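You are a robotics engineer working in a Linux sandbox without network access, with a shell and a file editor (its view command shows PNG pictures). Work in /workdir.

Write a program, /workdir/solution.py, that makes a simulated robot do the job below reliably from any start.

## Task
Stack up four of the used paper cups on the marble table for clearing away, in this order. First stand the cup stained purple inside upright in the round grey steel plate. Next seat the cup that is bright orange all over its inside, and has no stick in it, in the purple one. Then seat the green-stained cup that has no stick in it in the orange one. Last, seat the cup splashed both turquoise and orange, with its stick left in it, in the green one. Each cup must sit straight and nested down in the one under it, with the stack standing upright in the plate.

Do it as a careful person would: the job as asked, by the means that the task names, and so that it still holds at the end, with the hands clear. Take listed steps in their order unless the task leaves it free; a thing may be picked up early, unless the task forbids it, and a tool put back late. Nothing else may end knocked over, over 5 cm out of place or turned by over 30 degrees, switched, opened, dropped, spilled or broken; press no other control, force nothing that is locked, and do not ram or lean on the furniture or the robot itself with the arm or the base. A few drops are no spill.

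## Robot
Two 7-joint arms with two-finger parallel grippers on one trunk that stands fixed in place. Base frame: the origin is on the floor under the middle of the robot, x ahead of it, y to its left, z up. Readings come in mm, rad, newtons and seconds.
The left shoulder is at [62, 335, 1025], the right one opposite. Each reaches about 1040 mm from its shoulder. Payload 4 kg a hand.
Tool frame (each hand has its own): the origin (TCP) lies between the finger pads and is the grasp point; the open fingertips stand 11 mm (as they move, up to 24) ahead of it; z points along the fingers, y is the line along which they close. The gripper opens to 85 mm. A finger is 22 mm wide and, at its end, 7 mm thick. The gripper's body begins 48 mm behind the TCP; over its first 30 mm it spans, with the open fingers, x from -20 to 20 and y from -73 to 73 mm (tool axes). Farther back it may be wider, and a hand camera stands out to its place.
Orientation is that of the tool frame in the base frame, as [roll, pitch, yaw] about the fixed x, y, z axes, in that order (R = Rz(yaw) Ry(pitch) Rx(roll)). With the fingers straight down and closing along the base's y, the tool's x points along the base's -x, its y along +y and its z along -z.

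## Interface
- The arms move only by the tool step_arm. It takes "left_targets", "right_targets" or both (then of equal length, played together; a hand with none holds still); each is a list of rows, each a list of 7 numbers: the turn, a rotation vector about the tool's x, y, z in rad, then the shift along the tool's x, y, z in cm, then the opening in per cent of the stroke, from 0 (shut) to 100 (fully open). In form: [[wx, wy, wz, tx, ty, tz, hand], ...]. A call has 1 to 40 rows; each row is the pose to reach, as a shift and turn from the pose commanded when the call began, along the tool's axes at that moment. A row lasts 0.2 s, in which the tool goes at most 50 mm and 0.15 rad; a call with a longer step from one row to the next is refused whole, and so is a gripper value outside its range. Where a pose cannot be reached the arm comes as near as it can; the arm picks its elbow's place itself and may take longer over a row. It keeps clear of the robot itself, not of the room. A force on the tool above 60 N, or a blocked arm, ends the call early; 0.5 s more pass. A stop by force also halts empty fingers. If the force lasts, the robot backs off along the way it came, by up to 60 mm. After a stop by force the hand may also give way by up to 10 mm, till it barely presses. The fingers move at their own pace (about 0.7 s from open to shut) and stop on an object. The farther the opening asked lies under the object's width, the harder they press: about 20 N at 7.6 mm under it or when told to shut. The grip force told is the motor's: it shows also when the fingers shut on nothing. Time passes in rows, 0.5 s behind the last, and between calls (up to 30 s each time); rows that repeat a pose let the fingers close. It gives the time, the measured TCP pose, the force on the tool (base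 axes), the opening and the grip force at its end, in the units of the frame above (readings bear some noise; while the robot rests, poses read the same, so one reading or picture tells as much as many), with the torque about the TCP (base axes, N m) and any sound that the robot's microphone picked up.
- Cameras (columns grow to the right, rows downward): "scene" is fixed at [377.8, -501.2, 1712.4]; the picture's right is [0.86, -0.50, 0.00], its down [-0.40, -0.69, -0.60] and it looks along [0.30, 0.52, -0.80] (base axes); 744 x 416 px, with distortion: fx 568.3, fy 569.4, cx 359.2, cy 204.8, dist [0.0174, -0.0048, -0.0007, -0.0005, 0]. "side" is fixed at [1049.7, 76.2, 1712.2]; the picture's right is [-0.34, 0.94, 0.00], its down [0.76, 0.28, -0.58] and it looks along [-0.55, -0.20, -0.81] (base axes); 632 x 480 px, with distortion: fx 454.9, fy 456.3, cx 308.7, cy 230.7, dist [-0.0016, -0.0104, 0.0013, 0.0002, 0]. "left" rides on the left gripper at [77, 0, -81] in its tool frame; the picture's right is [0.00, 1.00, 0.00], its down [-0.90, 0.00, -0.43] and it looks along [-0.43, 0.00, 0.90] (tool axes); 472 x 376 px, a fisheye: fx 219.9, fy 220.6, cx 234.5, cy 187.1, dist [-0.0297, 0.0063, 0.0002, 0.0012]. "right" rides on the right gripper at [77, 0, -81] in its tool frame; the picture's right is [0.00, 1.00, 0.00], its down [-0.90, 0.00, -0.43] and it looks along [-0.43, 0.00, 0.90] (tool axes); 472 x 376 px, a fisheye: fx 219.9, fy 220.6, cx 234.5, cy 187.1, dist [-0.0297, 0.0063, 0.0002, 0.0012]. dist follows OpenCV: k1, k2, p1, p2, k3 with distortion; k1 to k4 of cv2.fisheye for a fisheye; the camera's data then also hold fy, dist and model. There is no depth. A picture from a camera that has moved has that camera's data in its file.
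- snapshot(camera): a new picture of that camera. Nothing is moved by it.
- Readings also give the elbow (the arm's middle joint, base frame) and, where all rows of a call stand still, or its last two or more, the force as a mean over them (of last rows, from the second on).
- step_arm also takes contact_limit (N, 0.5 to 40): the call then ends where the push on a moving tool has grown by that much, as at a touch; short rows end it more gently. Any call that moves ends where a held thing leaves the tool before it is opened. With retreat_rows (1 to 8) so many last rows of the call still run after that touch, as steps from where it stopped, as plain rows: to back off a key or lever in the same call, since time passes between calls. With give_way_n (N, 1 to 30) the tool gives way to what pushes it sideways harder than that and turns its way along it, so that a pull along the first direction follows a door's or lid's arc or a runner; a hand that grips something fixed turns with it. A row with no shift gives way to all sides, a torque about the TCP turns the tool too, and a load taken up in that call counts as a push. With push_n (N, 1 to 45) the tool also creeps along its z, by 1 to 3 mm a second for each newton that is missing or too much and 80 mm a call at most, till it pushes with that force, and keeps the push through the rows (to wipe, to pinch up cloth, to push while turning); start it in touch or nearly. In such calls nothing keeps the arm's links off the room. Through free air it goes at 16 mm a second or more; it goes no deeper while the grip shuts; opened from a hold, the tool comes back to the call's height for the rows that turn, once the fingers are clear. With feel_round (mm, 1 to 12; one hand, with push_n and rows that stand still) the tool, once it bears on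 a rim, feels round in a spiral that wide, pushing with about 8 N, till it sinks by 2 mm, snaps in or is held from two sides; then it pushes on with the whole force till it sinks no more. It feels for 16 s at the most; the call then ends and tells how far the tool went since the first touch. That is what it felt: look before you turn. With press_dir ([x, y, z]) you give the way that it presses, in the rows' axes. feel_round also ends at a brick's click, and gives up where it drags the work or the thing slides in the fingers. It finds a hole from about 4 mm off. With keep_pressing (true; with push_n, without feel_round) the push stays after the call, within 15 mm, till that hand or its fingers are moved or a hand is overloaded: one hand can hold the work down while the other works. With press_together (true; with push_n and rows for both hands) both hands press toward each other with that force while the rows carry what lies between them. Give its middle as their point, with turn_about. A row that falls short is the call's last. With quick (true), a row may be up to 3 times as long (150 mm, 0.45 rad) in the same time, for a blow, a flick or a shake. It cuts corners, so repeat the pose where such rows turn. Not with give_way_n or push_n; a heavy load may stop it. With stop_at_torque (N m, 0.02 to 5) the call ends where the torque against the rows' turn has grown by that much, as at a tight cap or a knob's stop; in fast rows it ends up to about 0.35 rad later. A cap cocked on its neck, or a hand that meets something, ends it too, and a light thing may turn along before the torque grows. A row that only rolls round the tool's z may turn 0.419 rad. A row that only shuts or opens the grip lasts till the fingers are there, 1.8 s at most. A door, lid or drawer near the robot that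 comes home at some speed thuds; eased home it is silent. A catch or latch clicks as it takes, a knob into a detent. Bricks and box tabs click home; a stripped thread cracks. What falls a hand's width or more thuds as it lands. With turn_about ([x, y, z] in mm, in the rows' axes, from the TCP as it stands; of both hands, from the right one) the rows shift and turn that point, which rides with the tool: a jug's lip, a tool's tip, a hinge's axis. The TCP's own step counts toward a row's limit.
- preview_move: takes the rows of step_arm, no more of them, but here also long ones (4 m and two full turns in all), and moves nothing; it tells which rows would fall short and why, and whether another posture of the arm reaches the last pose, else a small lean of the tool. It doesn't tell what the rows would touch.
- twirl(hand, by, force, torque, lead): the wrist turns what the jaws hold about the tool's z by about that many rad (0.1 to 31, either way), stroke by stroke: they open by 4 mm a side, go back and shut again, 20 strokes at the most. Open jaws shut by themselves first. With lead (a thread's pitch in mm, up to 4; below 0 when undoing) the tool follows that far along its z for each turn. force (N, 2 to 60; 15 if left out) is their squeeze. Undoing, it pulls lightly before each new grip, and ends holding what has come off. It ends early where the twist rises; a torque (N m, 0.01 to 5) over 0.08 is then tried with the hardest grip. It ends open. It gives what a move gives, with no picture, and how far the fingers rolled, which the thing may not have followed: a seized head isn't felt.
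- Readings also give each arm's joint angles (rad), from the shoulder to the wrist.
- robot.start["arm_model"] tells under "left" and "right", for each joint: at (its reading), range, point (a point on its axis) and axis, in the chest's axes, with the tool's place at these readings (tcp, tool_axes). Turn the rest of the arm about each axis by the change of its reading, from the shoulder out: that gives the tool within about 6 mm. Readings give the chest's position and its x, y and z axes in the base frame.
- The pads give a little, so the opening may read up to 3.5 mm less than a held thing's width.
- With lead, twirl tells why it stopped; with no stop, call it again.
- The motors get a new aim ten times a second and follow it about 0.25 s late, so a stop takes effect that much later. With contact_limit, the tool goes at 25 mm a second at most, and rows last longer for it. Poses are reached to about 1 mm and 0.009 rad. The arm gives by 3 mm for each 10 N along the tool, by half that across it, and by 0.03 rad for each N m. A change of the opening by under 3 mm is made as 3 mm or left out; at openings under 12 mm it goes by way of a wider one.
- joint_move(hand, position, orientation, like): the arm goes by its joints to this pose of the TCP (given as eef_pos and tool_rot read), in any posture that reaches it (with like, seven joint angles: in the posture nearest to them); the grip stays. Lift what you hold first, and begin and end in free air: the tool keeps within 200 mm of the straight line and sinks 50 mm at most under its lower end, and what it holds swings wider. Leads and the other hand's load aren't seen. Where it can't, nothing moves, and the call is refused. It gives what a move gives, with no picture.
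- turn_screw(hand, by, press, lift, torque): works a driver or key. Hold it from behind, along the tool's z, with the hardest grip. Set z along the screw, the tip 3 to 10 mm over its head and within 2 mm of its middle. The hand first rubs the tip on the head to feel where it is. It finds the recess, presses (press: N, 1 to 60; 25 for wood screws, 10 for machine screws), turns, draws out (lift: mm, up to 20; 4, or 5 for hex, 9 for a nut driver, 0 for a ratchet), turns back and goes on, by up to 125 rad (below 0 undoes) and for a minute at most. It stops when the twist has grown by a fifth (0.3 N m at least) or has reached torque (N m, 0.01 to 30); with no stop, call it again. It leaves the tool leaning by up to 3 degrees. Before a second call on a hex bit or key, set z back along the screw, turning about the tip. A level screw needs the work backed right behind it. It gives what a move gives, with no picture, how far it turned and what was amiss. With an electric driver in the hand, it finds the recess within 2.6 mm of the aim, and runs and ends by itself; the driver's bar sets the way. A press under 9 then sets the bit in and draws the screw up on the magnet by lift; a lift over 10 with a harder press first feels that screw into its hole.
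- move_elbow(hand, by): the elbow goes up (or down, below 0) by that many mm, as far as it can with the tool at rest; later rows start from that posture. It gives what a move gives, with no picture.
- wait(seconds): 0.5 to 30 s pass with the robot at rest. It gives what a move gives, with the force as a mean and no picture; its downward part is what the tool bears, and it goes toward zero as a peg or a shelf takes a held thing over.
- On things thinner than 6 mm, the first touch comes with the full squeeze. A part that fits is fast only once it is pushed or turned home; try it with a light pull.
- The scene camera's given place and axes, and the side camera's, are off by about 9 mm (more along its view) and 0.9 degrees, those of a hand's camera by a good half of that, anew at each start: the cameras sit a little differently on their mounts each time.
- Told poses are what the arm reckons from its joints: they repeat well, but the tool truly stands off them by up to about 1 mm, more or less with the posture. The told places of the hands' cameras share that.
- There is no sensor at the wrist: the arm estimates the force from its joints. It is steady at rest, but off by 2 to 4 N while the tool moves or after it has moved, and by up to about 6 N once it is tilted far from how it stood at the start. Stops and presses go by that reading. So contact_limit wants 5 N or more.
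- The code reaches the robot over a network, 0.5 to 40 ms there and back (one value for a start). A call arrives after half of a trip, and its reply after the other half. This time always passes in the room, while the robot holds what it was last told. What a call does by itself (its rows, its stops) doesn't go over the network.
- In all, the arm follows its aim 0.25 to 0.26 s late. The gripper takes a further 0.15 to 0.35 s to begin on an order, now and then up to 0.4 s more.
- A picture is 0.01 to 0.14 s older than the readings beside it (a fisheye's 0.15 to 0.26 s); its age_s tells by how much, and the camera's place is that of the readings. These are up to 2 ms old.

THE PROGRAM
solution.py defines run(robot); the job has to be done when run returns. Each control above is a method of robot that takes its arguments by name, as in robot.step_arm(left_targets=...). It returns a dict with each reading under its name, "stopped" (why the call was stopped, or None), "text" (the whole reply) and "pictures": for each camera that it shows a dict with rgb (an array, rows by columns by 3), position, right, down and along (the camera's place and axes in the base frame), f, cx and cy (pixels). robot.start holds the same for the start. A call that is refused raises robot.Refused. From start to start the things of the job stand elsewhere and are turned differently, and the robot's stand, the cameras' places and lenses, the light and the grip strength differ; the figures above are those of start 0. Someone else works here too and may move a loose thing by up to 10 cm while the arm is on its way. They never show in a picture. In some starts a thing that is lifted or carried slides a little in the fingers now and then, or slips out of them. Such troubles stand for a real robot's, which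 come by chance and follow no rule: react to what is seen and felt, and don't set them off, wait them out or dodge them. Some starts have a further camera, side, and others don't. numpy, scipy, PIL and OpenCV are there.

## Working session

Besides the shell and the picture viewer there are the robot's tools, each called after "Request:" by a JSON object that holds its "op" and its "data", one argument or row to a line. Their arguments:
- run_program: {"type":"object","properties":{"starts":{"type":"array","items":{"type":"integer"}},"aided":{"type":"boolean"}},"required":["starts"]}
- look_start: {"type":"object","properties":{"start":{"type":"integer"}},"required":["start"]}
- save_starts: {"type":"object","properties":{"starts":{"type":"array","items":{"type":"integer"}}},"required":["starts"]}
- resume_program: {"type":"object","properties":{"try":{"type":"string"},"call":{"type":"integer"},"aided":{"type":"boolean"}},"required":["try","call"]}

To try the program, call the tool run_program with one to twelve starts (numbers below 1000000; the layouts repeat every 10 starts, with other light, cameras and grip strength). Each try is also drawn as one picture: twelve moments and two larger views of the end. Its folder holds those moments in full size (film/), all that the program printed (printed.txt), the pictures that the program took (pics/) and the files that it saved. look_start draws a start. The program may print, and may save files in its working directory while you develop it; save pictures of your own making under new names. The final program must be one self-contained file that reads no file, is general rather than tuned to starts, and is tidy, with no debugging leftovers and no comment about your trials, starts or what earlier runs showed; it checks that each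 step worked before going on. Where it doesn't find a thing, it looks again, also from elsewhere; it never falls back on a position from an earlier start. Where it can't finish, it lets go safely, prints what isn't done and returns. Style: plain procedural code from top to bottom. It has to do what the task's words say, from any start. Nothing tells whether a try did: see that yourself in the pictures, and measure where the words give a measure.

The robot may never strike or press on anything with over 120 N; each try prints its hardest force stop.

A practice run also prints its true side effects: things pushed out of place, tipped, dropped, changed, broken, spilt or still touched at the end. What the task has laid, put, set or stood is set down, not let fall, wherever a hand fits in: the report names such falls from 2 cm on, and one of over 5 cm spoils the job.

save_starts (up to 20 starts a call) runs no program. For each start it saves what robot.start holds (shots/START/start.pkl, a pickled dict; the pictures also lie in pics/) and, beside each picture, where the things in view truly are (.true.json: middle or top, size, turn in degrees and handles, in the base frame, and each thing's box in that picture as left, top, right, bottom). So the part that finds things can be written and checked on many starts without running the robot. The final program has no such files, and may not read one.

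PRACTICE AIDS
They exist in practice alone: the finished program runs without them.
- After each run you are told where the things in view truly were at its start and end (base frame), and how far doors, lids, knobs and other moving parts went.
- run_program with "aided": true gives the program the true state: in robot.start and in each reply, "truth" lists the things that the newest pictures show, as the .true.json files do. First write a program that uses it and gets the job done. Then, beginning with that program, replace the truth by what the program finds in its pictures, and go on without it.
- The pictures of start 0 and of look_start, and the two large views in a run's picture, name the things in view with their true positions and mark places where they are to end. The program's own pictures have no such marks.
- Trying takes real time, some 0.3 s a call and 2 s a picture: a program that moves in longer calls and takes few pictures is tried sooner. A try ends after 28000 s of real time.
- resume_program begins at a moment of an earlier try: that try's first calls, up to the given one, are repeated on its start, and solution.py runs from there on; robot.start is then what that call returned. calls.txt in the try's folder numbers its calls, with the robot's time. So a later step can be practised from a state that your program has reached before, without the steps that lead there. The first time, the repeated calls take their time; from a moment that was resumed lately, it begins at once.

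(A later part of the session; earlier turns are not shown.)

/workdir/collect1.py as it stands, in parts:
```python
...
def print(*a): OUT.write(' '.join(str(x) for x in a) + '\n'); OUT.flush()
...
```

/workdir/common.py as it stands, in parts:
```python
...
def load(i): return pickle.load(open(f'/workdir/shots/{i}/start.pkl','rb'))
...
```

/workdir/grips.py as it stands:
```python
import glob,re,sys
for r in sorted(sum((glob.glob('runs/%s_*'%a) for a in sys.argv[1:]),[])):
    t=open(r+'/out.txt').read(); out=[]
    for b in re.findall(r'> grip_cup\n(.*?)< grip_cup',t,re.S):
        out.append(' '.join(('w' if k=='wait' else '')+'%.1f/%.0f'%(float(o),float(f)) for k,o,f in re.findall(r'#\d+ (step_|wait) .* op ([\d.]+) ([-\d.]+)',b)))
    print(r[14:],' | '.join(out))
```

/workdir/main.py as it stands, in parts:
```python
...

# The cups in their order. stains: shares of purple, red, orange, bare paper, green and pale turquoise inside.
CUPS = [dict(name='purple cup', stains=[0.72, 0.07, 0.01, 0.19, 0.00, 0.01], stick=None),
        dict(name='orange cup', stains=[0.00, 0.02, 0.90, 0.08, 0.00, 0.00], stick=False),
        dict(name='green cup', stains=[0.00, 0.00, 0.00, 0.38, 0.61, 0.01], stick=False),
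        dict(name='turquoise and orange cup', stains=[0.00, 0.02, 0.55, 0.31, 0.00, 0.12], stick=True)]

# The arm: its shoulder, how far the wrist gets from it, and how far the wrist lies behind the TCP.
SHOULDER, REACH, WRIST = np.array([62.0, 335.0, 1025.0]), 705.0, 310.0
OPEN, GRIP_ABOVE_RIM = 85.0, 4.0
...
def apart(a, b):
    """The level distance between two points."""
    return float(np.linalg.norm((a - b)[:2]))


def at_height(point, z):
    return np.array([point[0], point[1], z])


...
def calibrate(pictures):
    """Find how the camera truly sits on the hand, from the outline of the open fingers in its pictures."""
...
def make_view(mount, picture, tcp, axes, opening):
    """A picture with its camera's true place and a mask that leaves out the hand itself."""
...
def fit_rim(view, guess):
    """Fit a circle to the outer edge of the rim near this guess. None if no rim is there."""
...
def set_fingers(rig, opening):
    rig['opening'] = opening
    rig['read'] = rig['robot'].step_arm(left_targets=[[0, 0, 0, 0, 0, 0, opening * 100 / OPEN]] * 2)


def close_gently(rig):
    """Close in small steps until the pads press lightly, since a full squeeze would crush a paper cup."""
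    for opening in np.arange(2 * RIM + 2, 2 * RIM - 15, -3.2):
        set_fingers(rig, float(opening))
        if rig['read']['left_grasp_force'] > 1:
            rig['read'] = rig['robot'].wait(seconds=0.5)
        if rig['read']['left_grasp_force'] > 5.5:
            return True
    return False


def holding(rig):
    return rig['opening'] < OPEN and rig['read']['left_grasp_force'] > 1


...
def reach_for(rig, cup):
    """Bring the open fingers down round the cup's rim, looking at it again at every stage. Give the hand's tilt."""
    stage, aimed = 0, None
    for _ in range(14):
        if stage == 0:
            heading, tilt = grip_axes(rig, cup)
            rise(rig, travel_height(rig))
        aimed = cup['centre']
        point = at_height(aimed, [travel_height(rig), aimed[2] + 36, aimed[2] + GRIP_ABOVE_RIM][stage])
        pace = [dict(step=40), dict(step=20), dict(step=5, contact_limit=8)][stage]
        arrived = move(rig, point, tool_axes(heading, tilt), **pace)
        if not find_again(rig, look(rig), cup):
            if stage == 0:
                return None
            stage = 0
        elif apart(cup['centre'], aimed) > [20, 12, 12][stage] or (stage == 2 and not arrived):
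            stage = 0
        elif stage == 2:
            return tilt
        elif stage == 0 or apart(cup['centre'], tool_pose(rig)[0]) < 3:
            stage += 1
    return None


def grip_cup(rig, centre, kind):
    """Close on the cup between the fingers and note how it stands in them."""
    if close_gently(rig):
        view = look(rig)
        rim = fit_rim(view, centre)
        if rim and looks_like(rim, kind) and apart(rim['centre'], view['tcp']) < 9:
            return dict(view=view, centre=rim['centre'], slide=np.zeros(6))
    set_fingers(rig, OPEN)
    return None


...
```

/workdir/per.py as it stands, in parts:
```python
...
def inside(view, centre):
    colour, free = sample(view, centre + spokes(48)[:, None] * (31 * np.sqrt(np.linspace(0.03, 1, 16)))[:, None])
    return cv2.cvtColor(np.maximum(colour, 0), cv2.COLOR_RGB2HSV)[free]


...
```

```bash
cd /workdir && python grips.py 008 009; for s in 12 41 47; do echo == $s; cat runs/010_start$s/grip.txt; done
```

```text
34 74.4/0 72.0/1 70.8/11 w70.8/11 | 74.4/0 71.6/1 70.4/10 w70.4/10 | 74.4/0 73.2/7 w73.2/7 | 74.4/0 71.2/0 69.2/12 w69.6/5 68.8/16 w68.8/16
35 74.5/0 72.0/2 w72.0/2 71.3/9 w71.3/9 | 74.2/0 72.0/2 w72.0/2 71.3/9 w71.3/10 | 74.5/1 73.4/7 w73.4/7 | 74.5/0 71.3/0 69.5/6 w69.5/6
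36 74.5/0 72.1/1 w72.1/1 71.0/6 w71.0/6 | 74.5/0 71.8/1 70.7/6 w70.7/6 | 74.9/0 73.8/6 w73.8/6 | 74.5/0 71.0/0 70.0/4 w70.0/4 69.3/9 w69.3/8
37 74.4/0 72.2/2 w72.2/2 70.7/11 w70.7/11 | 74.0/0 72.2/2 w72.2/2 71.0/11 w71.0/11 | 74.0/0 72.9/5 w73.3/6 | 74.4/0 71.0/0 69.6/6 w69.6/5 69.2/14 w69.2/13
38 74.5/0 71.7/2 w71.7/1 70.3/12 w70.3/13 | 74.5/0 71.1/0 70.0/9 w70.0/9 | 74.5/0 73.1/6 w74.8/0 69.2/4 w69.2/4 68.3/15 w68.3/16 | 73.9/0 71.1/0 69.7/8 w69.7/8
39 74.4/0 71.5/1 70.7/12 w70.7/13 | 74.4/0 72.8/6 w72.8/7 | 74.4/1 73.6/8 w73.6/8 | 74.4/0 71.2/0 69.6/7 w69.6/8
40 74.5/0 72.0/1 71.2/6 w71.2/6 | 74.5/0 72.0/1 w72.0/1 71.2/6 w71.2/6 | 74.5/0 73.5/4 w73.5/4 72.8/10 w72.8/10 | 73.9/0 71.2/0 69.9/3 w69.9/3 69.5/8 w69.5/8
41 74.5/0 71.8/1 70.6/11 w70.6/11 | 74.5/0 72.5/12 w68.6/23 | 74.1/0 71.0/0 69.8/5 w69.8/4 68.6/16 w68.6/16 | 74.5/1 73.7/8 w73.7/8 | 74.5/0 71.4/0 69.4/6 w69.4/7
42 74.4/0 71.5/1 70.7/9 w70.7/9 | 73.9/0 72.0/2 w72.0/2 71.2/12 w71.2/12 | 73.9/0 72.0/2 w72.0/1 70.7/12 w70.7/12 | 74.4/1 73.3/8 w73.3/8 | 73.9/0 71.2/0 69.6/5 w69.6/6
43 74.4/0 71.7/2 w71.7/1 70.8/10 w70.8/11 | 74.4/0 71.7/19 w74.4/1 69.6/7 w69.6/6 | 74.4/0 73.2/8 w73.2/8 | 74.1/0 71.1/0 69.3/7 w69.6/6
44 74.4/0 72.0/1 w72.0/2 70.8/14 w70.8/14 | 74.4/0 71.2/0 69.6/11 w70.0/10 | 74.4/0 73.2/8 w73.2/10 | 74.0/0 71.2/0 69.2/8 w69.6/8
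45 74.5/0 72.0/2 w72.0/1 71.2/10 w71.2/10 | 74.0/0 72.0/2 w72.0/2 71.2/10 w71.2/10 | 74.5/1 73.5/6 w73.5/6 | 74.0/0 70.8/0 70.0/5 w70.0/6
46 74.4/0 71.8/1 w71.8/1 70.7/9 w70.7/8 | 74.0/0 71.8/1 w71.8/1 70.7/8 w70.7/9 | 74.7/1 w74.7/2 74.0/8 w74.0/7 | 74.0/0 70.7/0 69.6/5 w69.6/5 69.2/14 w69.2/13
47 74.5/0 70.6/20 w72.0/1 71.3/8 w71.3/8 | 74.5/0 71.6/12 w77.8/2 71.3/11 w71.3/11 | 74.5/0 73.1/7 w73.1/7 | 74.2/0 70.9/0 69.5/5 w69.8/5 69.1/12 w69.1/13
== 12
pur 73 73.3/0 73.3/0 73.3/0 73.3/0
pur 72 72.5/0 72.5/0 72.5/0 72.5/0
pur 71 71.8/1 71.8/1 71.8/1 71.8/1
pur 70 71.8/4 71.8/4 71.8/3 71.8/3
pur 69 71.4/6 71.4/6 71.4/6 71.4/6
pur 68 70.6/12 70.6/12 70.6/13 70.6/12
pur 67 70.6/14 70.6/14 70.6/14 70.6/14
pur 73 73.3/0 73.3/0 73.3/0 73.3/0
pur 72 72.5/0 72.5/0 72.5/0 72.5/0
pur 71 71.8/0 71.8/1 71.8/1 71.8/1
pur 70 71.4/2 71.4/2 71.4/2 71.4/3
pur 69 71.0/5 71.0/6 71.0/6 71.0/6
pur 68 70.6/10 70.6/10 70.6/10 70.6/10
pur 67 69.8/14 69.8/15 69.8/15 69.8/15
ora 73 73.3/0 73.3/0 73.3/0 73.3/0
ora 72 72.5/0 72.5/1 72.5/0 72.5/0
ora 71 72.2/2 72.2/2 72.2/2 72.2/2
ora 70 68.2/31 70.6/0 70.6/0 70.6/0
ora 69 69.0/0 69.0/0 69.0/0 69.0/0
ora 68 68.2/0 68.2/0 68.2/0 68.2/0
ora 67 67.9/2 67.9/1 67.9/1 67.9/1
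ora 73 73.3/0 73.3/0 73.3/0 73.3/0
ora 72 72.5/0 72.5/0 72.5/0 72.5/0
ora 71 71.4/0 71.4/0 71.4/0 71.4/0
ora 70 70.6/0 70.6/0 70.6/0 70.6/0
ora 69 69.0/0 69.0/0 69.0/0 69.0/0
ora 68 68.2/0 68.2/0 68.2/0 68.2/0
ora 67 67.9/1 67.9/1 67.9/1 67.9/2
gre 75 75.3/0 75.3/0 75.3/0 75.3/0
gre 74 74.5/0 74.5/0 74.5/0 74.5/0
gre 73 73.7/0 73.7/1 73.7/1 73.7/1
gre 72 73.3/3 73.3/2 73.3/2 73.3/2
gre 71 72.9/5 72.9/6 72.9/6 72.9/6
gre 70 72.5/10 72.5/10 72.5/10 72.5/10
gre 69 72.2/14 72.2/14 72.2/14 72.2/14
gre 75 75.3/0 75.3/0 75.3/0 75.3/0
gre 74 74.1/0 74.1/0 74.1/0 74.1/0
gre 73 73.7/1 73.7/0 73.7/1 73.7/1
gre 72 73.7/3 72.5/0 72.5/0 72.5/0
gre 71 71.8/0 71.8/0 71.8/0 71.8/0
gre 70 71.0/0 71.0/0 71.0/1 71.0/0
gre 69 69.8/6 69.8/7 69.8/6 69.8/6
== 41
pur 73 73.3/0 73.3/0 73.3/0 73.3/0
pur 72 72.5/0 72.5/0 72.5/0 72.5/0
pur 71 71.8/0 71.8/1 71.8/0 71.8/1
pur 70 71.8/3 71.8/3 71.8/3 71.8/3
pur 69 71.4/5 71.4/5 71.4/4 71.4/6
pur 68 71.0/7 71.0/7 71.0/7 71.0/7
pur 67 70.6/13 70.6/12 70.6/13 70.6/13
pur 73 73.3/0 73.3/0 73.3/0 73.3/0
pur 72 72.5/0 72.5/0 72.5/0 72.5/0
pur 71 71.8/1 71.8/1 71.8/0 71.8/1
pur 70 68.6/28 69.8/0 69.8/1 69.8/0
pur 69 69.4/2 69.4/2 69.4/2 69.4/2
pur 68 69.4/3 69.4/3 69.4/3 69.4/3
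pur 67 69.0/5 69.0/5 69.0/5 69.0/6
ora 73 73.7/1 73.7/0 73.7/0 73.7/0
ora 72 73.3/2 73.3/2 73.3/2 73.3/2
ora 71 72.9/4 72.9/5 72.9/5 72.9/5
ora 70 72.5/6 72.5/5 72.5/6 72.5/6
ora 69 72.2/9 72.2/9 72.2/9 72.2/9
ora 68 72.2/10 72.2/10 72.2/11 72.2/11
ora 67 71.8/14 71.8/14 71.8/14 71.8/13
ora 73 73.3/0 73.3/0 73.3/0 73.3/0
ora 72 72.9/2 72.9/1 72.9/1 72.9/1
ora 71 73.7/2 71.8/0 71.8/0 71.8/0
ora 70 70.6/0 70.6/0 70.6/0 70.6/0
ora 69 69.8/2 69.8/2 69.8/2 69.8/1
ora 68 69.4/4 69.4/4 69.4/4 69.4/4
ora 67 69.4/6 69.4/6 69.4/6 69.4/6
gre 75 75.3/0 75.3/0 75.3/0 75.3/0
gre 74 74.5/1 74.5/0 74.5/1 74.5/1
gre 73 74.5/2 74.5/2 74.5/2 74.5/3
gre 72 74.1/4 74.1/5 74.1/5 74.1/5
gre 71 73.7/6 73.7/6 73.7/6 73.7/6
gre 70 73.7/9 73.7/9 73.7/8 73.7/9
gre 69 73.3/13 73.3/14 73.3/13 73.3/13
gre 75 75.3/0 75.3/0 75.3/0 75.3/0
gre 74 74.5/0 74.5/1 74.5/2 74.5/1
gre 73 74.5/2 74.5/2 74.5/2 74.5/2
gre 72 74.1/4 74.1/5 74.1/5 74.1/5
gre 71 73.7/6 73.7/6 73.7/6 73.7/6
gre 70 73.7/9 73.7/9 73.7/8 73.7/9
gre 69 73.3/13 73.3/14 73.3/13 73.3/13
== 47
pur 73 73.1/0 73.1/0 73.1/0 73.1/0
pur 72 72.4/0 72.4/0 72.4/0 72.4/0
pur 71 72.0/1 72.0/1 72.0/1 72.0/1
pur 70 71.6/3 71.6/4 71.6/4 71.6/3
pur 69 71.6/6 71.6/6 71.6/6 71.6/6
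pur 68 71.3/8 71.3/8 71.3/8 71.3/9
pur 67 70.9/11 70.9/11 70.9/11 70.9/11
pur 73 72.7/0 72.7/0 72.7/0 72.7/0
pur 72 72.4/0 72.4/0 72.4/1 72.4/0
pur 71 72.0/1 72.0/1 72.0/1 72.0/2
pur 70 71.6/5 71.6/2 71.6/3 71.6/2
pur 69 71.6/5 71.6/4 71.6/4 71.6/4
pur 68 70.9/8 70.9/9 70.9/9 70.9/8
pur 67 70.9/10 70.9/11 70.9/11 70.9/11
ora 73 72.7/0 72.7/0 72.7/0 72.7/0
ora 72 72.4/1 72.4/1 72.4/1 72.4/1
ora 71 72.4/2 72.4/1 72.4/2 72.4/1
ora 70 72.0/3 72.0/3 72.0/4 72.0/4
ora 69 71.6/6 71.6/6 71.6/6 71.6/7
ora 68 71.3/9 71.3/9 71.3/9 71.3/9
ora 67 71.3/11 71.3/11 71.3/11 71.3/11
ora 73 73.1/0 73.1/0 73.1/0 73.1/0
ora 72 72.4/0 72.4/0 72.4/0 72.4/1
ora 71 72.4/1 72.4/1 72.4/2 72.4/2
ora 70 72.0/4 72.0/4 72.0/3 72.0/4
ora 69 71.6/7 71.6/7 71.6/7 71.6/7
ora 68 71.3/9 71.3/9 71.3/9 71.3/9
ora 67 71.3/12 71.3/12 71.3/11 71.3/12
gre 75 75.2/0 75.2/0 75.2/0 75.2/0
gre 74 74.2/0 74.2/0 74.2/0 74.2/0
gre 73 74.2/2 74.2/1 74.2/1 74.2/2
gre 72 73.4/2 73.4/3 73.4/3 73.4/2
gre 71 73.1/6 73.1/6 73.1/6 73.1/6
gre 70 72.7/9 72.7/9 72.7/8 72.7/8
gre 69 72.7/11 72.7/11 72.7/11 72.7/11
gre 75 75.2/0 75.2/0 75.2/0 75.2/0
gre 74 74.2/0 74.2/0 74.2/0 74.2/0
gre 73 74.2/1 74.2/1 74.2/2 74.2/1
gre 72 81.7/0 72.7/2 72.7/2 72.7/2
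gre 71 73.1/1 72.4/2 72.4/2 72.4/2
gre 70 72.0/3 72.0/4 72.0/4 72.0/4
gre 69 71.6/7 71.6/7 71.6/7 71.6/8
```

```bash
cd /workdir && cat > wid.py <<'E'
import sys,glob,pickle,re,numpy as np
import main as M
from scipy.spatial.transform import Rotation
def shot(e):
    n,cam,r,last,T=e
    return (r['pictures']['left'],np.array(last['left_eef_pos']),Rotation.from_euler('xyz',last['left_tool_rot']).as_matrix(),last['left_opening'])
N=['purple-stained paper cup','orange-stained paper cup','mint-stained paper cup','two-tone paper cup']
res={k:[] for k in range(4)}
for r in sorted(sum((glob.glob('runs/%s_*'%a) for a in sys.argv[1:]),[])):
    L=pickle.load(open(r+'/log.pkl','rb')); t=open(r+'/out.txt').read()
    mount=M.calibrate([shot(e)[0] for e in L[:4]])
    level=float(re.search(r'level ([\d.]+)',t).group(1))
    by={e[0]:e for e in L}
    for m in re.finditer(r'> grip_cup\n(.*?)< grip_cup',t,re.S):
        b=m.group(1); n0=int(re.search(r'#(\d+)',b).group(1))
        if n0-1 not in by: continue
        e=by[n0-1]; v=M.make_view(mount,*shot(e))
        k=min(range(4),key=lambda k:M.apart(np.array(e[4][N[k]]['centre']),v['tcp']))
        rim=M.fit_rim(v,M.at_height(v['tcp'],level))
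        seq=[(float(o),float(f)) for o,f in re.findall(r'op ([\d.]+) ([-\d.]+)',b)]
        o,f=seq[-1]
        res[k].append((2*rim['radius'],o+0.13*f))
        print(r[9:],k,'2r %.1f'%(2*rim['radius']),'w %.1f'%(o+0.13*f),'size',e[4][N[k]].get('size'),'level',level, 'off',np.round((rim['centre']-v['tcp'])@v['tool'],1))
for k in res:
    a=np.array(res[k]); print(k,a.mean(0).round(2),a.std(0).round(2),(a[:,1]-a[:,0]).mean().round(2),(a[:,1]-a[:,0]).std().round(2))
E
python wid.py 008 009
```

```text
start34 0 2r 73.0 w 72.2 size [72.0, 73.0, 83.0] level 929.4 off [-2.7  0.6  2.9]
start34 1 2r 73.3 w 71.8 size [73.0, 73.0, 83.0] level 929.4 off [-1.6  0.4  3.1]
start34 2 2r 74.7 w 74.1 size [75.0, 75.0, 83.0] level 929.4 off [-2.2  0.2  3.5]
start34 3 2r 74.6 w 70.8 size [75.0, 74.0, 83.0] level 929.4 off [-0.2  0.2  4.4]
start35 0 2r 72.6 w 72.4 size [72.0, 73.0, 83.0] level 931.3 off [-2.2  0.   3.2]
start35 1 2r 72.4 w 72.6 size [73.0, 73.0, 83.0] level 931.3 off [-2.4  0.3  3.8]
start35 2 2r 73.7 w 74.3 size [75.0, 75.0, 83.0] level 931.3 off [-2.3 -0.5  3.3]
start35 3 2r 73.7 w 70.3 size [75.0, 74.0, 83.0] level 931.3 off [0.6 0.  4.5]
start36 0 2r 71.7 w 71.7 size [72.0, 73.0, 83.0] level 932.8 off [-2.4 -0.   3.6]
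start36 1 2r 72.1 w 71.5 size [73.0, 73.0, 83.0] level 932.8 off [-2.3 -0.2  3.1]
start36 2 2r 73.1 w 74.6 size [75.0, 75.0, 83.0] level 932.8 off [-2.2  0.4  3.7]
start36 3 2r 73.0 w 70.4 size [75.0, 74.0, 83.0] level 932.8 off [-0.1  0.4  4.1]
start37 0 2r 72.3 w 72.1 size [72.0, 73.0, 83.0] level 930.5 off [-2.   0.6  3.4]
start37 1 2r 73.0 w 72.5 size [73.0, 73.0, 83.0] level 930.5 off [-2.2  0.5  2.8]
start37 2 2r 74.3 w 74.1 size [75.0, 75.0, 83.0] level 930.5 off [-1.5 -0.3  3. ]
start37 3 2r 74.4 w 70.9 size [75.0, 74.0, 83.0] level 930.5 off [0.4 0.5 4.3]
start38 0 2r 72.3 w 72.0 size [72.0, 73.0, 83.0] level 930.7 off [-2.1  0.4  3. ]
start38 1 2r 72.8 w 71.2 size [73.0, 73.0, 83.0] level 930.7 off [-2.1 -0.3  3.5]
start38 2 2r 74.0 w 70.3 size [75.0, 75.0, 83.0] level 930.7 off [-1.8  0.1  3.7]
start38 3 2r 73.8 w 70.8 size [75.0, 74.0, 83.0] level 930.7 off [ 1.  -0.3  4.2]
start39 0 2r 72.5 w 72.3 size [72.0, 73.0, 83.0] level 929.3 off [-2.2 -0.5  3. ]
start39 1 2r 72.8 w 73.7 size [73.0, 73.0, 83.0] level 929.3 off [-1.5  0.3  3.2]
start39 2 2r 74.8 w 74.6 size [75.0, 75.0, 83.0] level 929.3 off [-2.3  0.2  3.7]
start39 3 2r 74.3 w 70.6 size [75.0, 74.0, 83.0] level 929.3 off [-0.3 -0.3  4.2]
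start40 0 2r 72.5 w 72.0 size [72.0, 73.0, 83.0] level 928.4 off [-2.4 -0.1  2.6]
start40 1 2r 73.3 w 71.9 size [73.0, 73.0, 83.0] level 928.4 off [-2.   0.3  3.2]
start40 2 2r 74.5 w 74.1 size [75.0, 75.0, 83.0] level 928.4 off [-1.5 -0.1  3.8]
start40 3 2r 74.9 w 70.6 size [75.0, 74.0, 83.0] level 928.4 off [-0.5 -0.1  4.9]
start41 0 2r 71.8 w 72.1 size [72.0, 73.0, 83.0] level 931.7 off [-1.8  0.1  3.3]
start41 1 2r 72.3 w 71.5 size [73.0, 73.0, 83.0] level 931.7 off [-1.4 -0.   4. ]
start41 1 2r 70.9 w 70.7 size [73.0, 73.0, 83.0] level 931.7 off [-2.2  0.3  4.2]
start41 2 2r 73.0 w 74.7 size [75.0, 75.0, 83.0] level 931.7 off [-2.2 -0.5  3.3]
start41 3 2r 73.1 w 70.3 size [75.0, 74.0, 83.0] level 931.7 off [0.  0.3 4.3]
start42 0 2r 71.9 w 71.8 size [72.0, 73.0, 83.0] level 931.0 off [-1.3  0.3  4.1]
start42 1 2r 72.3 w 72.7 size [73.0, 73.0, 83.0] level 931.0 off [-1.4 -0.1  3.3]
start42 1 2r 72.4 w 72.2 size [73.0, 73.0, 83.0] level 931.0 off [-2.   0.7  3.2]
start42 2 2r 73.8 w 74.3 size [75.0, 75.0, 83.0] level 931.0 off [-1.4 -0.7  3.3]
start42 3 2r 73.6 w 70.4 size [75.0, 74.0, 83.0] level 931.0 off [ 0.5 -0.4  4. ]
start43 0 2r 72.3 w 72.2 size [72.0, 73.0, 83.0] level 930.9 off [-1.4  0.1  4.1]
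start43 1 2r 73.2 w 70.4 size [73.0, 73.0, 83.0] level 930.9 off [-1.  -0.3  3.5]
start43 2 2r 74.4 w 74.2 size [75.0, 75.0, 83.0] level 930.9 off [-1.7 -0.2  3.7]
start43 3 2r 72.8 w 70.4 size [75.0, 74.0, 83.0] level 930.9 off [-2.1  0.6  3.6]
start44 0 2r 72.3 w 72.6 size [72.0, 73.0, 83.0] level 930.8 off [-2.4  0.2  3.1]
start44 1 2r 72.6 w 71.4 size [73.0, 73.0, 83.0] level 930.8 off [-2.2 -0.   3.1]
start44 2 2r 73.8 w 74.5 size [75.0, 75.0, 83.0] level 930.8 off [-1.9  0.9  3.2]
start44 3 2r 73.9 w 70.7 size [75.0, 74.0, 83.0] level 930.8 off [ 0.  -0.1  4.6]
start45 0 2r 72.3 w 72.5 size [72.0, 73.0, 83.0] level 931.5 off [-1.3  0.6  3.8]
start45 1 2r 72.4 w 72.5 size [73.0, 73.0, 83.0] level 931.5 off [-1.8 -0.3  3. ]
start45 2 2r 73.6 w 74.3 size [75.0, 75.0, 83.0] level 931.5 off [-1.8 -0.4  4.1]
start45 3 2r 72.3 w 70.7 size [75.0, 74.0, 83.0] level 931.5 off [-0.7 -0.8  3.6]
start46 0 2r 73.3 w 71.8 size [72.0, 73.0, 83.0] level 929.0 off [-2.3  0.4  3.1]
start46 1 2r 74.1 w 71.9 size [73.0, 73.0, 83.0] level 929.0 off [-2.5 -0.3  2.6]
start46 2 2r 75.0 w 74.9 size [75.0, 75.0, 83.0] level 929.0 off [-2.1  0.4  3.1]
start46 3 2r 75.1 w 70.9 size [75.0, 74.0, 83.0] level 929.0 off [-0.4  0.   4.3]
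start47 0 2r 71.7 w 72.4 size [72.0, 73.0, 83.0] level 931.0 off [-2.5 -0.3  3.9]
start47 1 2r 72.0 w 72.7 size [73.0, 73.0, 83.0] level 931.0 off [-2.3  0.6  3. ]
start47 2 2r 73.6 w 74.0 size [75.0, 75.0, 83.0] level 931.0 off [-2.1  0.1  3.4]
start47 3 2r 73.4 w 70.8 size [75.0, 74.0, 83.0] level 931.0 off [0.4 0.1 4.6]
0 [72.32 72.16] [0.44 0.26] -0.16 0.51
1 [72.63 71.95] [0.68 0.82] -0.68 1.01
2 [74.04 74.07] [0.58 1.07] 0.03 1.22
3 [73.78 70.61] [0.79 0.22] -3.17 0.71
```

```bash
cd /workdir && python rep.py 008; python rep.py 009; sed -n 1,400p runs/009_start42/out.txt | cut -c1-170 | sed -n 18,120p
```

```text
start34 plate 5 pitch [23, 29, 25] off 1 tilt [0, 0, 1, 0] est [21, 30, 25] grip<=16 {'unseen': 1, 'aim': 2}
start35 plate 1 pitch [24, 30, 26] off 1 tilt [0, 1, 0, 1] est [24, 29, 27] grip<=10 {'stop': 1, 'short': 1}
start36 plate 2 pitch [24, 28, 26] off 1 tilt [0, 0, 1, 1] est [24, 28, 27] grip<=9 {}
start37 plate 1 pitch [26, 30, 27] off 1 tilt [0, 1, 1, 0] est [25, 31, 28] grip<=14 {'short': 2}
start38 plate 4 pitch [24, 27, 25] off 1 tilt [0, 1, 0, 1] est [22, 28, 26] grip<=16 {'stop': 1, 'short': 1}
start39 plate 4 pitch [24, 29, 26] off 1 tilt [0, 0, 0, 0] est [23, 28, 26] grip<=13 {}
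start40 plate 1 pitch [22, 30, 27] off 1 tilt [1, 1, 1, 0] est [21, 30, 26] grip<=10 {'stop': 1, 'short': 1}
start41 plate 2 pitch [21, 34, 26] off 1 tilt [0, 0, 0, 0] est [22, 32, 26] grip<=23 {'retry': 1, 'aim': 1, 'left': 1, 'back': 1, 'short': 1}
start42 plate 10 pitch [24, 29, 26] off 1 tilt [0, 0, 1, 3] est [23, 29, 28] grip<=12 {'retry': 1, 'aim': 1, 'left': 1, 'back': 1, 'short': 1}
start43 plate 2 pitch [22, 33, 25] off 1 tilt [0, 1, 1, 2] est [22, 32, 24] grip<=19 {'stop': 1, 'short': 1}
start44 plate 1 pitch [24, 29, 25] off 1 tilt [0, 1, 0, 0] est [22, 29, 26] grip<=14 {'stop': 1, 'short': 1}
start45 plate 5 pitch [24, 30, 25] off 1 tilt [0, 1, 1, 0] est [23, 30, 26] grip<=10 {}
start46 plate 4 pitch [23, 30, 25] off 0 tilt [0, 0, 1, 1] est [23, 30, 27] grip<=14 {'stop': 1, 'short': 1}
start47 plate 3 pitch [26, 31, 25] off 1 tilt [0, 0, 2, 2] est [24, 32, 26] grip<=20 {}
    #12 snap pur [693, 17, 892] t0 | ora [516, -130, 892] t0 | min [595, -16, 892] t0 | two [470, 60, 892] t0 | ste [552, 270, 860] t0
    < find_again True [692.8, 17.6, 931.0]
    #13 step_ 28s [692.4, 17.3, 967.0] Fz -0.6 op 85.1 0.0 
    #14 snap pur [693, 17, 892] t0 | ora [516, -130, 892] t0 | min [595, -16, 892] t0 | two [470, 60, 892] t0 | ste [552, 270, 860] t0
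    < find_again True [692.6, 16.8, 931.0]
    #15 step_ 31s [692.7, 17.1, 935.2] Fz 0.5 op 85.1 0.1 
    #16 snap pur [693, 17, 892] t0 | ora [516, -130, 892] t0 | min [595, -16, 892] t0 | two [470, 60, 892] t0 | ste [552, 270, 860] t0
    < find_again True [693.1, 16.5, 931.0]
  < reach_for 0.45 
  > grip_cup
    #17 step_ 32s [692.8, 17.1, 935.4] Fz 0.5 op 74.4 0.0 
    #18 step_ 33s [692.7, 17.1, 935.4] Fz 0.6 op 71.5 1.0 
    #19 step_ 35s [692.6, 17.3, 935.7] Fz 2.6 op 70.7 8.8 
    #20 wait 36s [692.6, 17.3, 935.7] Fz 2.9 op 70.7 8.8 
    #21 snap pur [694, 17, 892] t0 | ora [516, -130, 892] t0 | min [595, -16, 892] t0 | two [470, 60, 892] t0 | ste [552, 270, 860] t0
  < grip_cup {[693.8, 17.3, 931.0]} 
  > lift_cup
    #22 step_ 38s [692.8, 17.2, 938.8] Fz -1.1 op 70.7 8.6 
    #23 step_ 39s [677.8, 35.5, 942.2] Fz 0.1 op 70.7 8.5 
    #24 step_ 42s [677.4, 35.5, 1061.8] Fz -0.6 op 70.4 11.0 
  < lift_cup True 
  > carry_to_seat
    #25 step_ 46s [455.7, 281.4, 1061.6] Fz 0.0 op 70.4 10.7 
    #26 snap pur [457, 282, 1017] t0 | ora [516, -130, 892] t0 | min [595, -16, 892] t0 | two [470, 60, 892] t0 | ste [552, 270, 860] t0
    < track_cup ([456.9, 281.8, 1056.5] [-0.0, -0.0, 1.0]) 
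    < find_plate [551.0, 271.2, 867.0] 
    < find_seat True plate [551.0, 271.2, 867.0] stack () level 931.0
  < carry_to_seat ([549.9, 270.8, 936.1] ..) 
  > lower_cup
    #27 step_ 48s [550.1, 270.8, 1061.8] Fz -1.2 op 70.4 11.1 
    #28 step_ 50s [550.2, 270.7, 1009.0] Fz 0.9 op 70.4 9.0 
    #29 step_ 55s [550.0, 271.2, 938.5] Fz 5.7 op 70.7 9.2 
    #30 snap pur [551, 273, 896] t3 | ora [516, -130, 892] t0 | min [595, -16, 892] t0 | two [470, 60, 892] t0 | ste [552, 270, 860] t0
    < track_cup ([550.1, 271.8, 935.0] [-0.01, -0.04, 1.0]) 
    < find_plate [547.6, 269.2, 867.0] 
  < lower_cup ([550.1, 271.8, 935.0] [-0.01, -0.04, 1.0]) 
  > let_go
    #31 step_ 57s [550.0, 271.0, 938.6] Fz 1.7 op 84.8 0.1 
    #32 snap pur [551, 275, 895] t0 | ora [516, -130, 892] t0 | min [595, -16, 892] t0 | two [470, 60, 892] t0 | ste [552, 270, 860] t0
    < track_cup ([551.0, 275.3, 934.8] [0.0, 0.0, 1.0]) 
  < let_go ([551.0, 275.3, 934.8] [0.0, 0.0, 1.0]) 
  > ease_in
  < ease_in ([551.0, 275.3, 934.8] [0.0, 0.0, 1.0]) 
  > check_top
    #33 step_ 59s [549.1, 270.9, 1007.8] Fz -0.5 op 84.8 0.0 
    #34 snap pur [551, 275, 895] t0 | ora [516, -130, 892] t0 | min [595, -16, 892] t0 | two [470, 60, 892] t0 | ste [552, 270, 860] t0
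    < find_plate [550.8, 272.0, 867.0] 
  < check_top True plate [550.8, 272.0, 867.0] stack ([550.9, 275.5, 934.8]) level 931.0
< stack_cup True 
> stack_cup
  > reach_for
    < grip_axes (-0.79 0.45) 
    #35 step_ 61s [549.7, 270.9, 1062.0] Fz 0.3 op 84.8 0.1 
    #36 step_ 64s [517.3, -130.1, 1060.1] Fz -0.3 op 84.8 0.1 
    #37 snap pur [551, 275, 895] t0 | ora [516, -130, 892] t0 | min [595, -16, 892] t0 | two [470, 60, 892] t0 | ste [552, 270, 860] t0
    < find_again True [518.4, -129.7, 931.0]
    #38 step_ 66s [519.1, -129.8, 967.4] Fz 0.3 op 84.8 0.1 
    #39 snap pur [551, 275, 895] t0 | ora [516, -130, 892] t0 | min [595, -16, 892] t0 | two [470, 60, 892] t0 | ste [552, 270, 860] t0
    < find_again True [517.5, -130.3, 931.0]
    #40 step_ 69s [516.9, -130.2, 934.6] Fz 1.2 op 84.8 0.0 
    #41 snap pur [551, 275, 895] t0 | ora [516, -130, 892] t0 | min [595, -16, 892] t0 | two [470, 60, 892] t0 | ste [552, 270, 860] t0
    < find_again True [517.1, -130.2, 931.0]
  < reach_for 0.45 
  > grip_cup
    #42 step_ 70s [516.9, -130.1, 934.6] Fz 1.2 op 73.9 0.1 
    #43 step_ 71s [516.9, -130.2, 934.8] Fz 1.6 op 72.0 2.1 
    #44 wait 72s [516.9, -130.2, 934.8] Fz 1.6 op 72.0 1.9 
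    #45 step_ 74s [516.9, -129.9, 935.2] Fz 2.4 op 71.2 12.0 
    #46 wait 74s [516.9, -129.9, 935.2] Fz 2.4 op 71.2 11.9 
    #47 snap pur [551, 275, 895] t0 | ora [516, -130, 892] t0 | min [595, -16, 892] t0 | two [470, 60, 892] t0 | ste [552, 270, 860] t0
  < grip_cup {[517.2, -130.2, 931.0]} 
  > lift_cup
    #48 step_ 76s [516.9, -129.3, 1031.1] Fz -0.2 op 68.5 0.1 STOP stopped in row 6 (left hand): the held thing left the tool; the commanded pose is now the measured one
    < move False 
  < lift_cup False 
  > put_back
    #49 step_ 78s [517.0, -129.3, 1030.8] Fz 0.0 op 85.1 0.1 
  < put_back None 
< stack_cup False 
> stack_cup
  > reach_for
    < grip_axes (-0.80 0.45) 
    #50 step_ 79s [517.1, -129.4, 1062.2] Fz -0.5 op 85.1 0.1 
    #51 step_ 80s [516.4, -130.2, 1062.1] Fz -0.5 op 85.1 0.0 
    #52 snap pur [551, 275, 895] t0 | ora [526, -133, 892] t0 | min [595, -16, 892] t0 | two [470, 60, 892] t0 | ste [552, 270, 860] t0
    < find_again True [528.3, -133.4, 931.0]
    #53 step_ 82s [527.7, -133.1, 967.3] Fz 0.7 op 85.1 0.0 
    #54 snap pur [551, 275, 895] t0 | ora [526, -133, 892] t0 | min [595, -16, 892] t0 | two [470, 60, 892] t0 | ste [552, 270, 860] t0
    < find_again True [527.2, -133.7, 931.0]
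    #55 step_ 85s [528.1, -133.9, 934.8] Fz 1.4 op 85.1 0.0 
    #56 snap pur [551, 275, 895] t0 | ora [526, -133, 892] t0 | min [595, -16, 892] t0 | two [470, 60, 892] t0 | ste [552, 270, 860] t0
    < find_again True [527.4, -134.1, 931.0]
  < reach_for 0.45 
  > grip_cup
    #57 step_ 86s [527.8, -134.4, 934.6] Fz 1.2 op 73.9 0.1 
    #58 step_ 88s [527.8, -134.4, 934.6] Fz 1.3 op 72.0 1.7 
    #59 wait 89s [527.8, -134.4, 934.6] Fz 1.3 op 72.0 1.4 
    #60 step_ 90s [527.7, -134.3, 935.1] Fz 2.4 op 70.7 12.1 
    #61 wait 91s [527.7, -134.3, 935.1] Fz 2.6 op 70.7 11.5 
    #62 snap pur [551, 275, 895] t0 | ora [527, -133, 892] t0 | min [595, -16, 892] t0 | two [470, 60, 892] t0 | ste [552, 270, 860] t0
  < grip_cup {[527.6, -133.9, 931.0]} 
  > lift_cup
    #63 step_ 93s [528.0, -134.1, 1061.9] Fz 0.1 op 70.7 11.4 
```

```bash
cd /workdir && cat > yaw.py <<'E'
import sys,glob,pickle,numpy as np
N=['purple-stained paper cup','orange-stained paper cup','mint-stained paper cup','two-tone paper cup']
rows={1:[],2:[],3:[]}
for r in sorted(sum((glob.glob('runs/%s_*'%a) for a in sys.argv[1:]),[])):
    L=pickle.load(open(r+'/log.pkl','rb')); T=L[-1][4]
    if r.endswith('34'): print(T[N[0]])
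    for k in (1,2,3):
        a,b=T[N[k]],T[N[k-1]]
        key=[q for q in a if 'turn' in q or 'yaw' in q][0]
        rows[k].append((round((a[key]-b[key])%360),round(a['centre'][2]-b['centre'][2],1),r[14:]))
for k in rows: print(k,sorted(rows[k]))
E
python yaw.py 008 009; grep -A16 "> lower_cup" runs/009_start43/out.txt | cut -c1-170 | sed -n 18,56p
```

```text
{'name': 'purple-stained paper cup', 'centre': [714.0, 83.0, 895.0], 'size': [72.0, 73.0, 83.0], 'yaw': -82.0, 'tilt': 0, 'foot_top_z': [853.0, 936.0]}
1 [(20, 24.0, '35'), (20, 24.0, '45'), (54, 24.0, '38'), (130, 24.0, '44'), (143, 23.0, '34'), (159, 24.0, '42'), (200, 21.0, '41'), (205, 26.0, '37'), (205, 26.0, '47'), (252, 22.0, '40'), (274, 22.0, '43'), (324, 23.0, '46'), (325, 24.0, '36'), (350, 24.0, '39')]
2 [(84, 30.0, '46'), (90, 28.0, '36'), (102, 34.0, '41'), (181, 33.0, '43'), (188, 30.0, '37'), (189, 31.0, '47'), (209, 29.0, '42'), (227, 29.0, '34'), (249, 29.0, '44'), (310, 27.0, '38'), (310, 29.0, '39'), (311, 30.0, '35'), (312, 30.0, '45'), (333, 30.0, '40')]
3 [(0, 25.0, '38'), (0, 25.0, '44'), (1, 26.0, '42'), (3, 25.0, '34'), (33, 26.0, '35'), (35, 25.0, '45'), (64, 26.0, '41'), (66, 26.0, '39'), (155, 27.0, '40'), (270, 25.0, '43'), (314, 26.0, '36'), (320, 25.0, '46'), (333, 25.0, '47'), (334, 27.0, '37')]
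--
  > lower_cup
    #52 step_ 84s [528.8, 227.4, 1061.8] Fz -1.1 op 69.3 6.2 
    #53 step_ 85s [528.1, 227.1, 1032.3] Fz -0.7 op 69.3 6.2 
    #54 step_ 90s [529.6, 227.4, 961.3] Fz 3.1 op 69.3 5.9 
    #55 snap pur [530, 226, 895] t0 | ora [530, 226, 918] t1 | min [623, -47, 892] t0 | two [520, 60, 892] t0 | ste [528, 226, 860] t0
    < track_cup ([529.7, 228.5, 957.1] [0.0, 0.02, 1.0]) 
    < find_plate [528.4, 228.6, 866.9] 
  < lower_cup ([529.7, 228.5, 957.1] [0.0, 0.02, 1.0]) 
  > let_go
    #56 step_ 91s [528.5, 227.2, 959.1] Fz -0.6 op 85.2 0.1 
    #57 snap pur [530, 226, 895] t0 | ora [530, 226, 918] t1 | min [623, -47, 892] t0 | two [520, 60, 892] t0 | ste [528, 226, 860] t0
    < track_cup ([529.8, 228.5, 957.6] [0.0, 0.02, 1.0]) 
  < let_go ([529.8, 228.5, 957.6] [0.0, 0.02, 1.0]) 
  > ease_in
  < ease_in ([529.8, 228.5, 957.6] [0.0, 0.02, 1.0]) 
  > check_top
    #58 step_ 94s [529.3, 226.7, 1032.6] Fz -2.8 op 85.2 0.2 
--
  > lower_cup
    #74 step_ 115s [530.8, 228.5, 1063.3] Fz -2.8 op 72.9 7.3 
    #75 step_ 116s [529.6, 228.1, 1053.5] Fz -0.3 op 72.9 7.1 
    #76 step_ 121s [531.0, 227.4, 982.5] Fz 2.2 op 72.9 7.5 
    #77 snap pur [530, 226, 895] t0 | ora [529, 226, 917] t1 | min [530, 228, 949] t0 | two [520, 60, 892] t0 | ste [528, 226, 860] t0
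    < track_cup ([530.6, 227.9, 987.8] [0.01, 0.01, 1.0]) 
    < find_plate [525.9, 226.6, 866.9] 
  < lower_cup ([530.6, 227.9, 987.8] [0.01, 0.01, 1.0]) 
  > let_go
    #78 step_ 123s [530.9, 227.3, 982.5] Fz -1.4 op 84.9 0.0 
    #79 snap pur [530, 226, 895] t0 | ora [529, 226, 917] t1 | min [530, 228, 949] t0 | two [520, 60, 892] t0 | ste [528, 226, 860] t0
    < track_cup ([530.9, 227.9, 989.2] [0.01, 0.01, 1.0]) 
  < let_go ([530.9, 227.9, 989.2] [0.01, 0.01, 1.0]) 
  > ease_in
  < ease_in ([530.9, 227.9, 989.2] [0.01, 0.01, 1.0]) 
  > check_top
    #80 step_ 125s [530.3, 227.0, 1061.3] Fz -2.3 op 85.2 0.1 
--
  > lower_cup
    #97 step_ 146s [530.4, 228.2, 1092.8] Fz -2.4 op 69.6 5.3 
```

```bash
cd /workdir && python - <<'E'
s=open('main.py').read()
old=s[s.index("# The cups in their order."):s.index("# The arm: its shoulder")]
new='''# The cups in their order. stains: shares of purple, red, orange, bare paper, green and pale turquoise inside.
# width: across the rim, between the pads.
CUPS = [dict(name='purple cup', stains=[0.72, 0.07, 0.01, 0.19, 0.00, 0.01], stick=None, width=72.0),
        dict(name='orange cup', stains=[0.00, 0.02, 0.90, 0.08, 0.00, 0.00], stick=False, width=72.0),
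        dict(name='green cup', stains=[0.00, 0.00, 0.00, 0.38, 0.61, 0.01], stick=False, width=74.2),
        dict(name='turquoise and orange cup', stains=[0.00, 0.02, 0.55, 0.31, 0.00, 0.12], stick=True, width=70.5)]

'''
s=s.replace(old,new)
old=s[s.index("def close_gently"):s.index("def holding")]
new='''def close_gently(rig, width):
    """Close until the pads press lightly and steadily: a full squeeze would crush a paper cup, a bare touch lets them chatter."""
    for under in (4.6, 7.8, 11.0):
        set_fingers(rig, width - under)
        first = rig['read']['left_grasp_force']
        rig['read'] = rig['robot'].wait(seconds=0.5)
        if min(first, rig['read']['left_grasp_force']) > 4.5:
            return True
    return False


'''
s=s.replace(old,new)
s=s.replace("if close_gently(rig):","if close_gently(rig, kind['width']):")
s=s.replace("    stage, aimed = 0, None\n","    stage = 0\n")
open('main.py','w').write(s)
E
cat main.py devtail.py > solution.py
```

```text
(no output)
```

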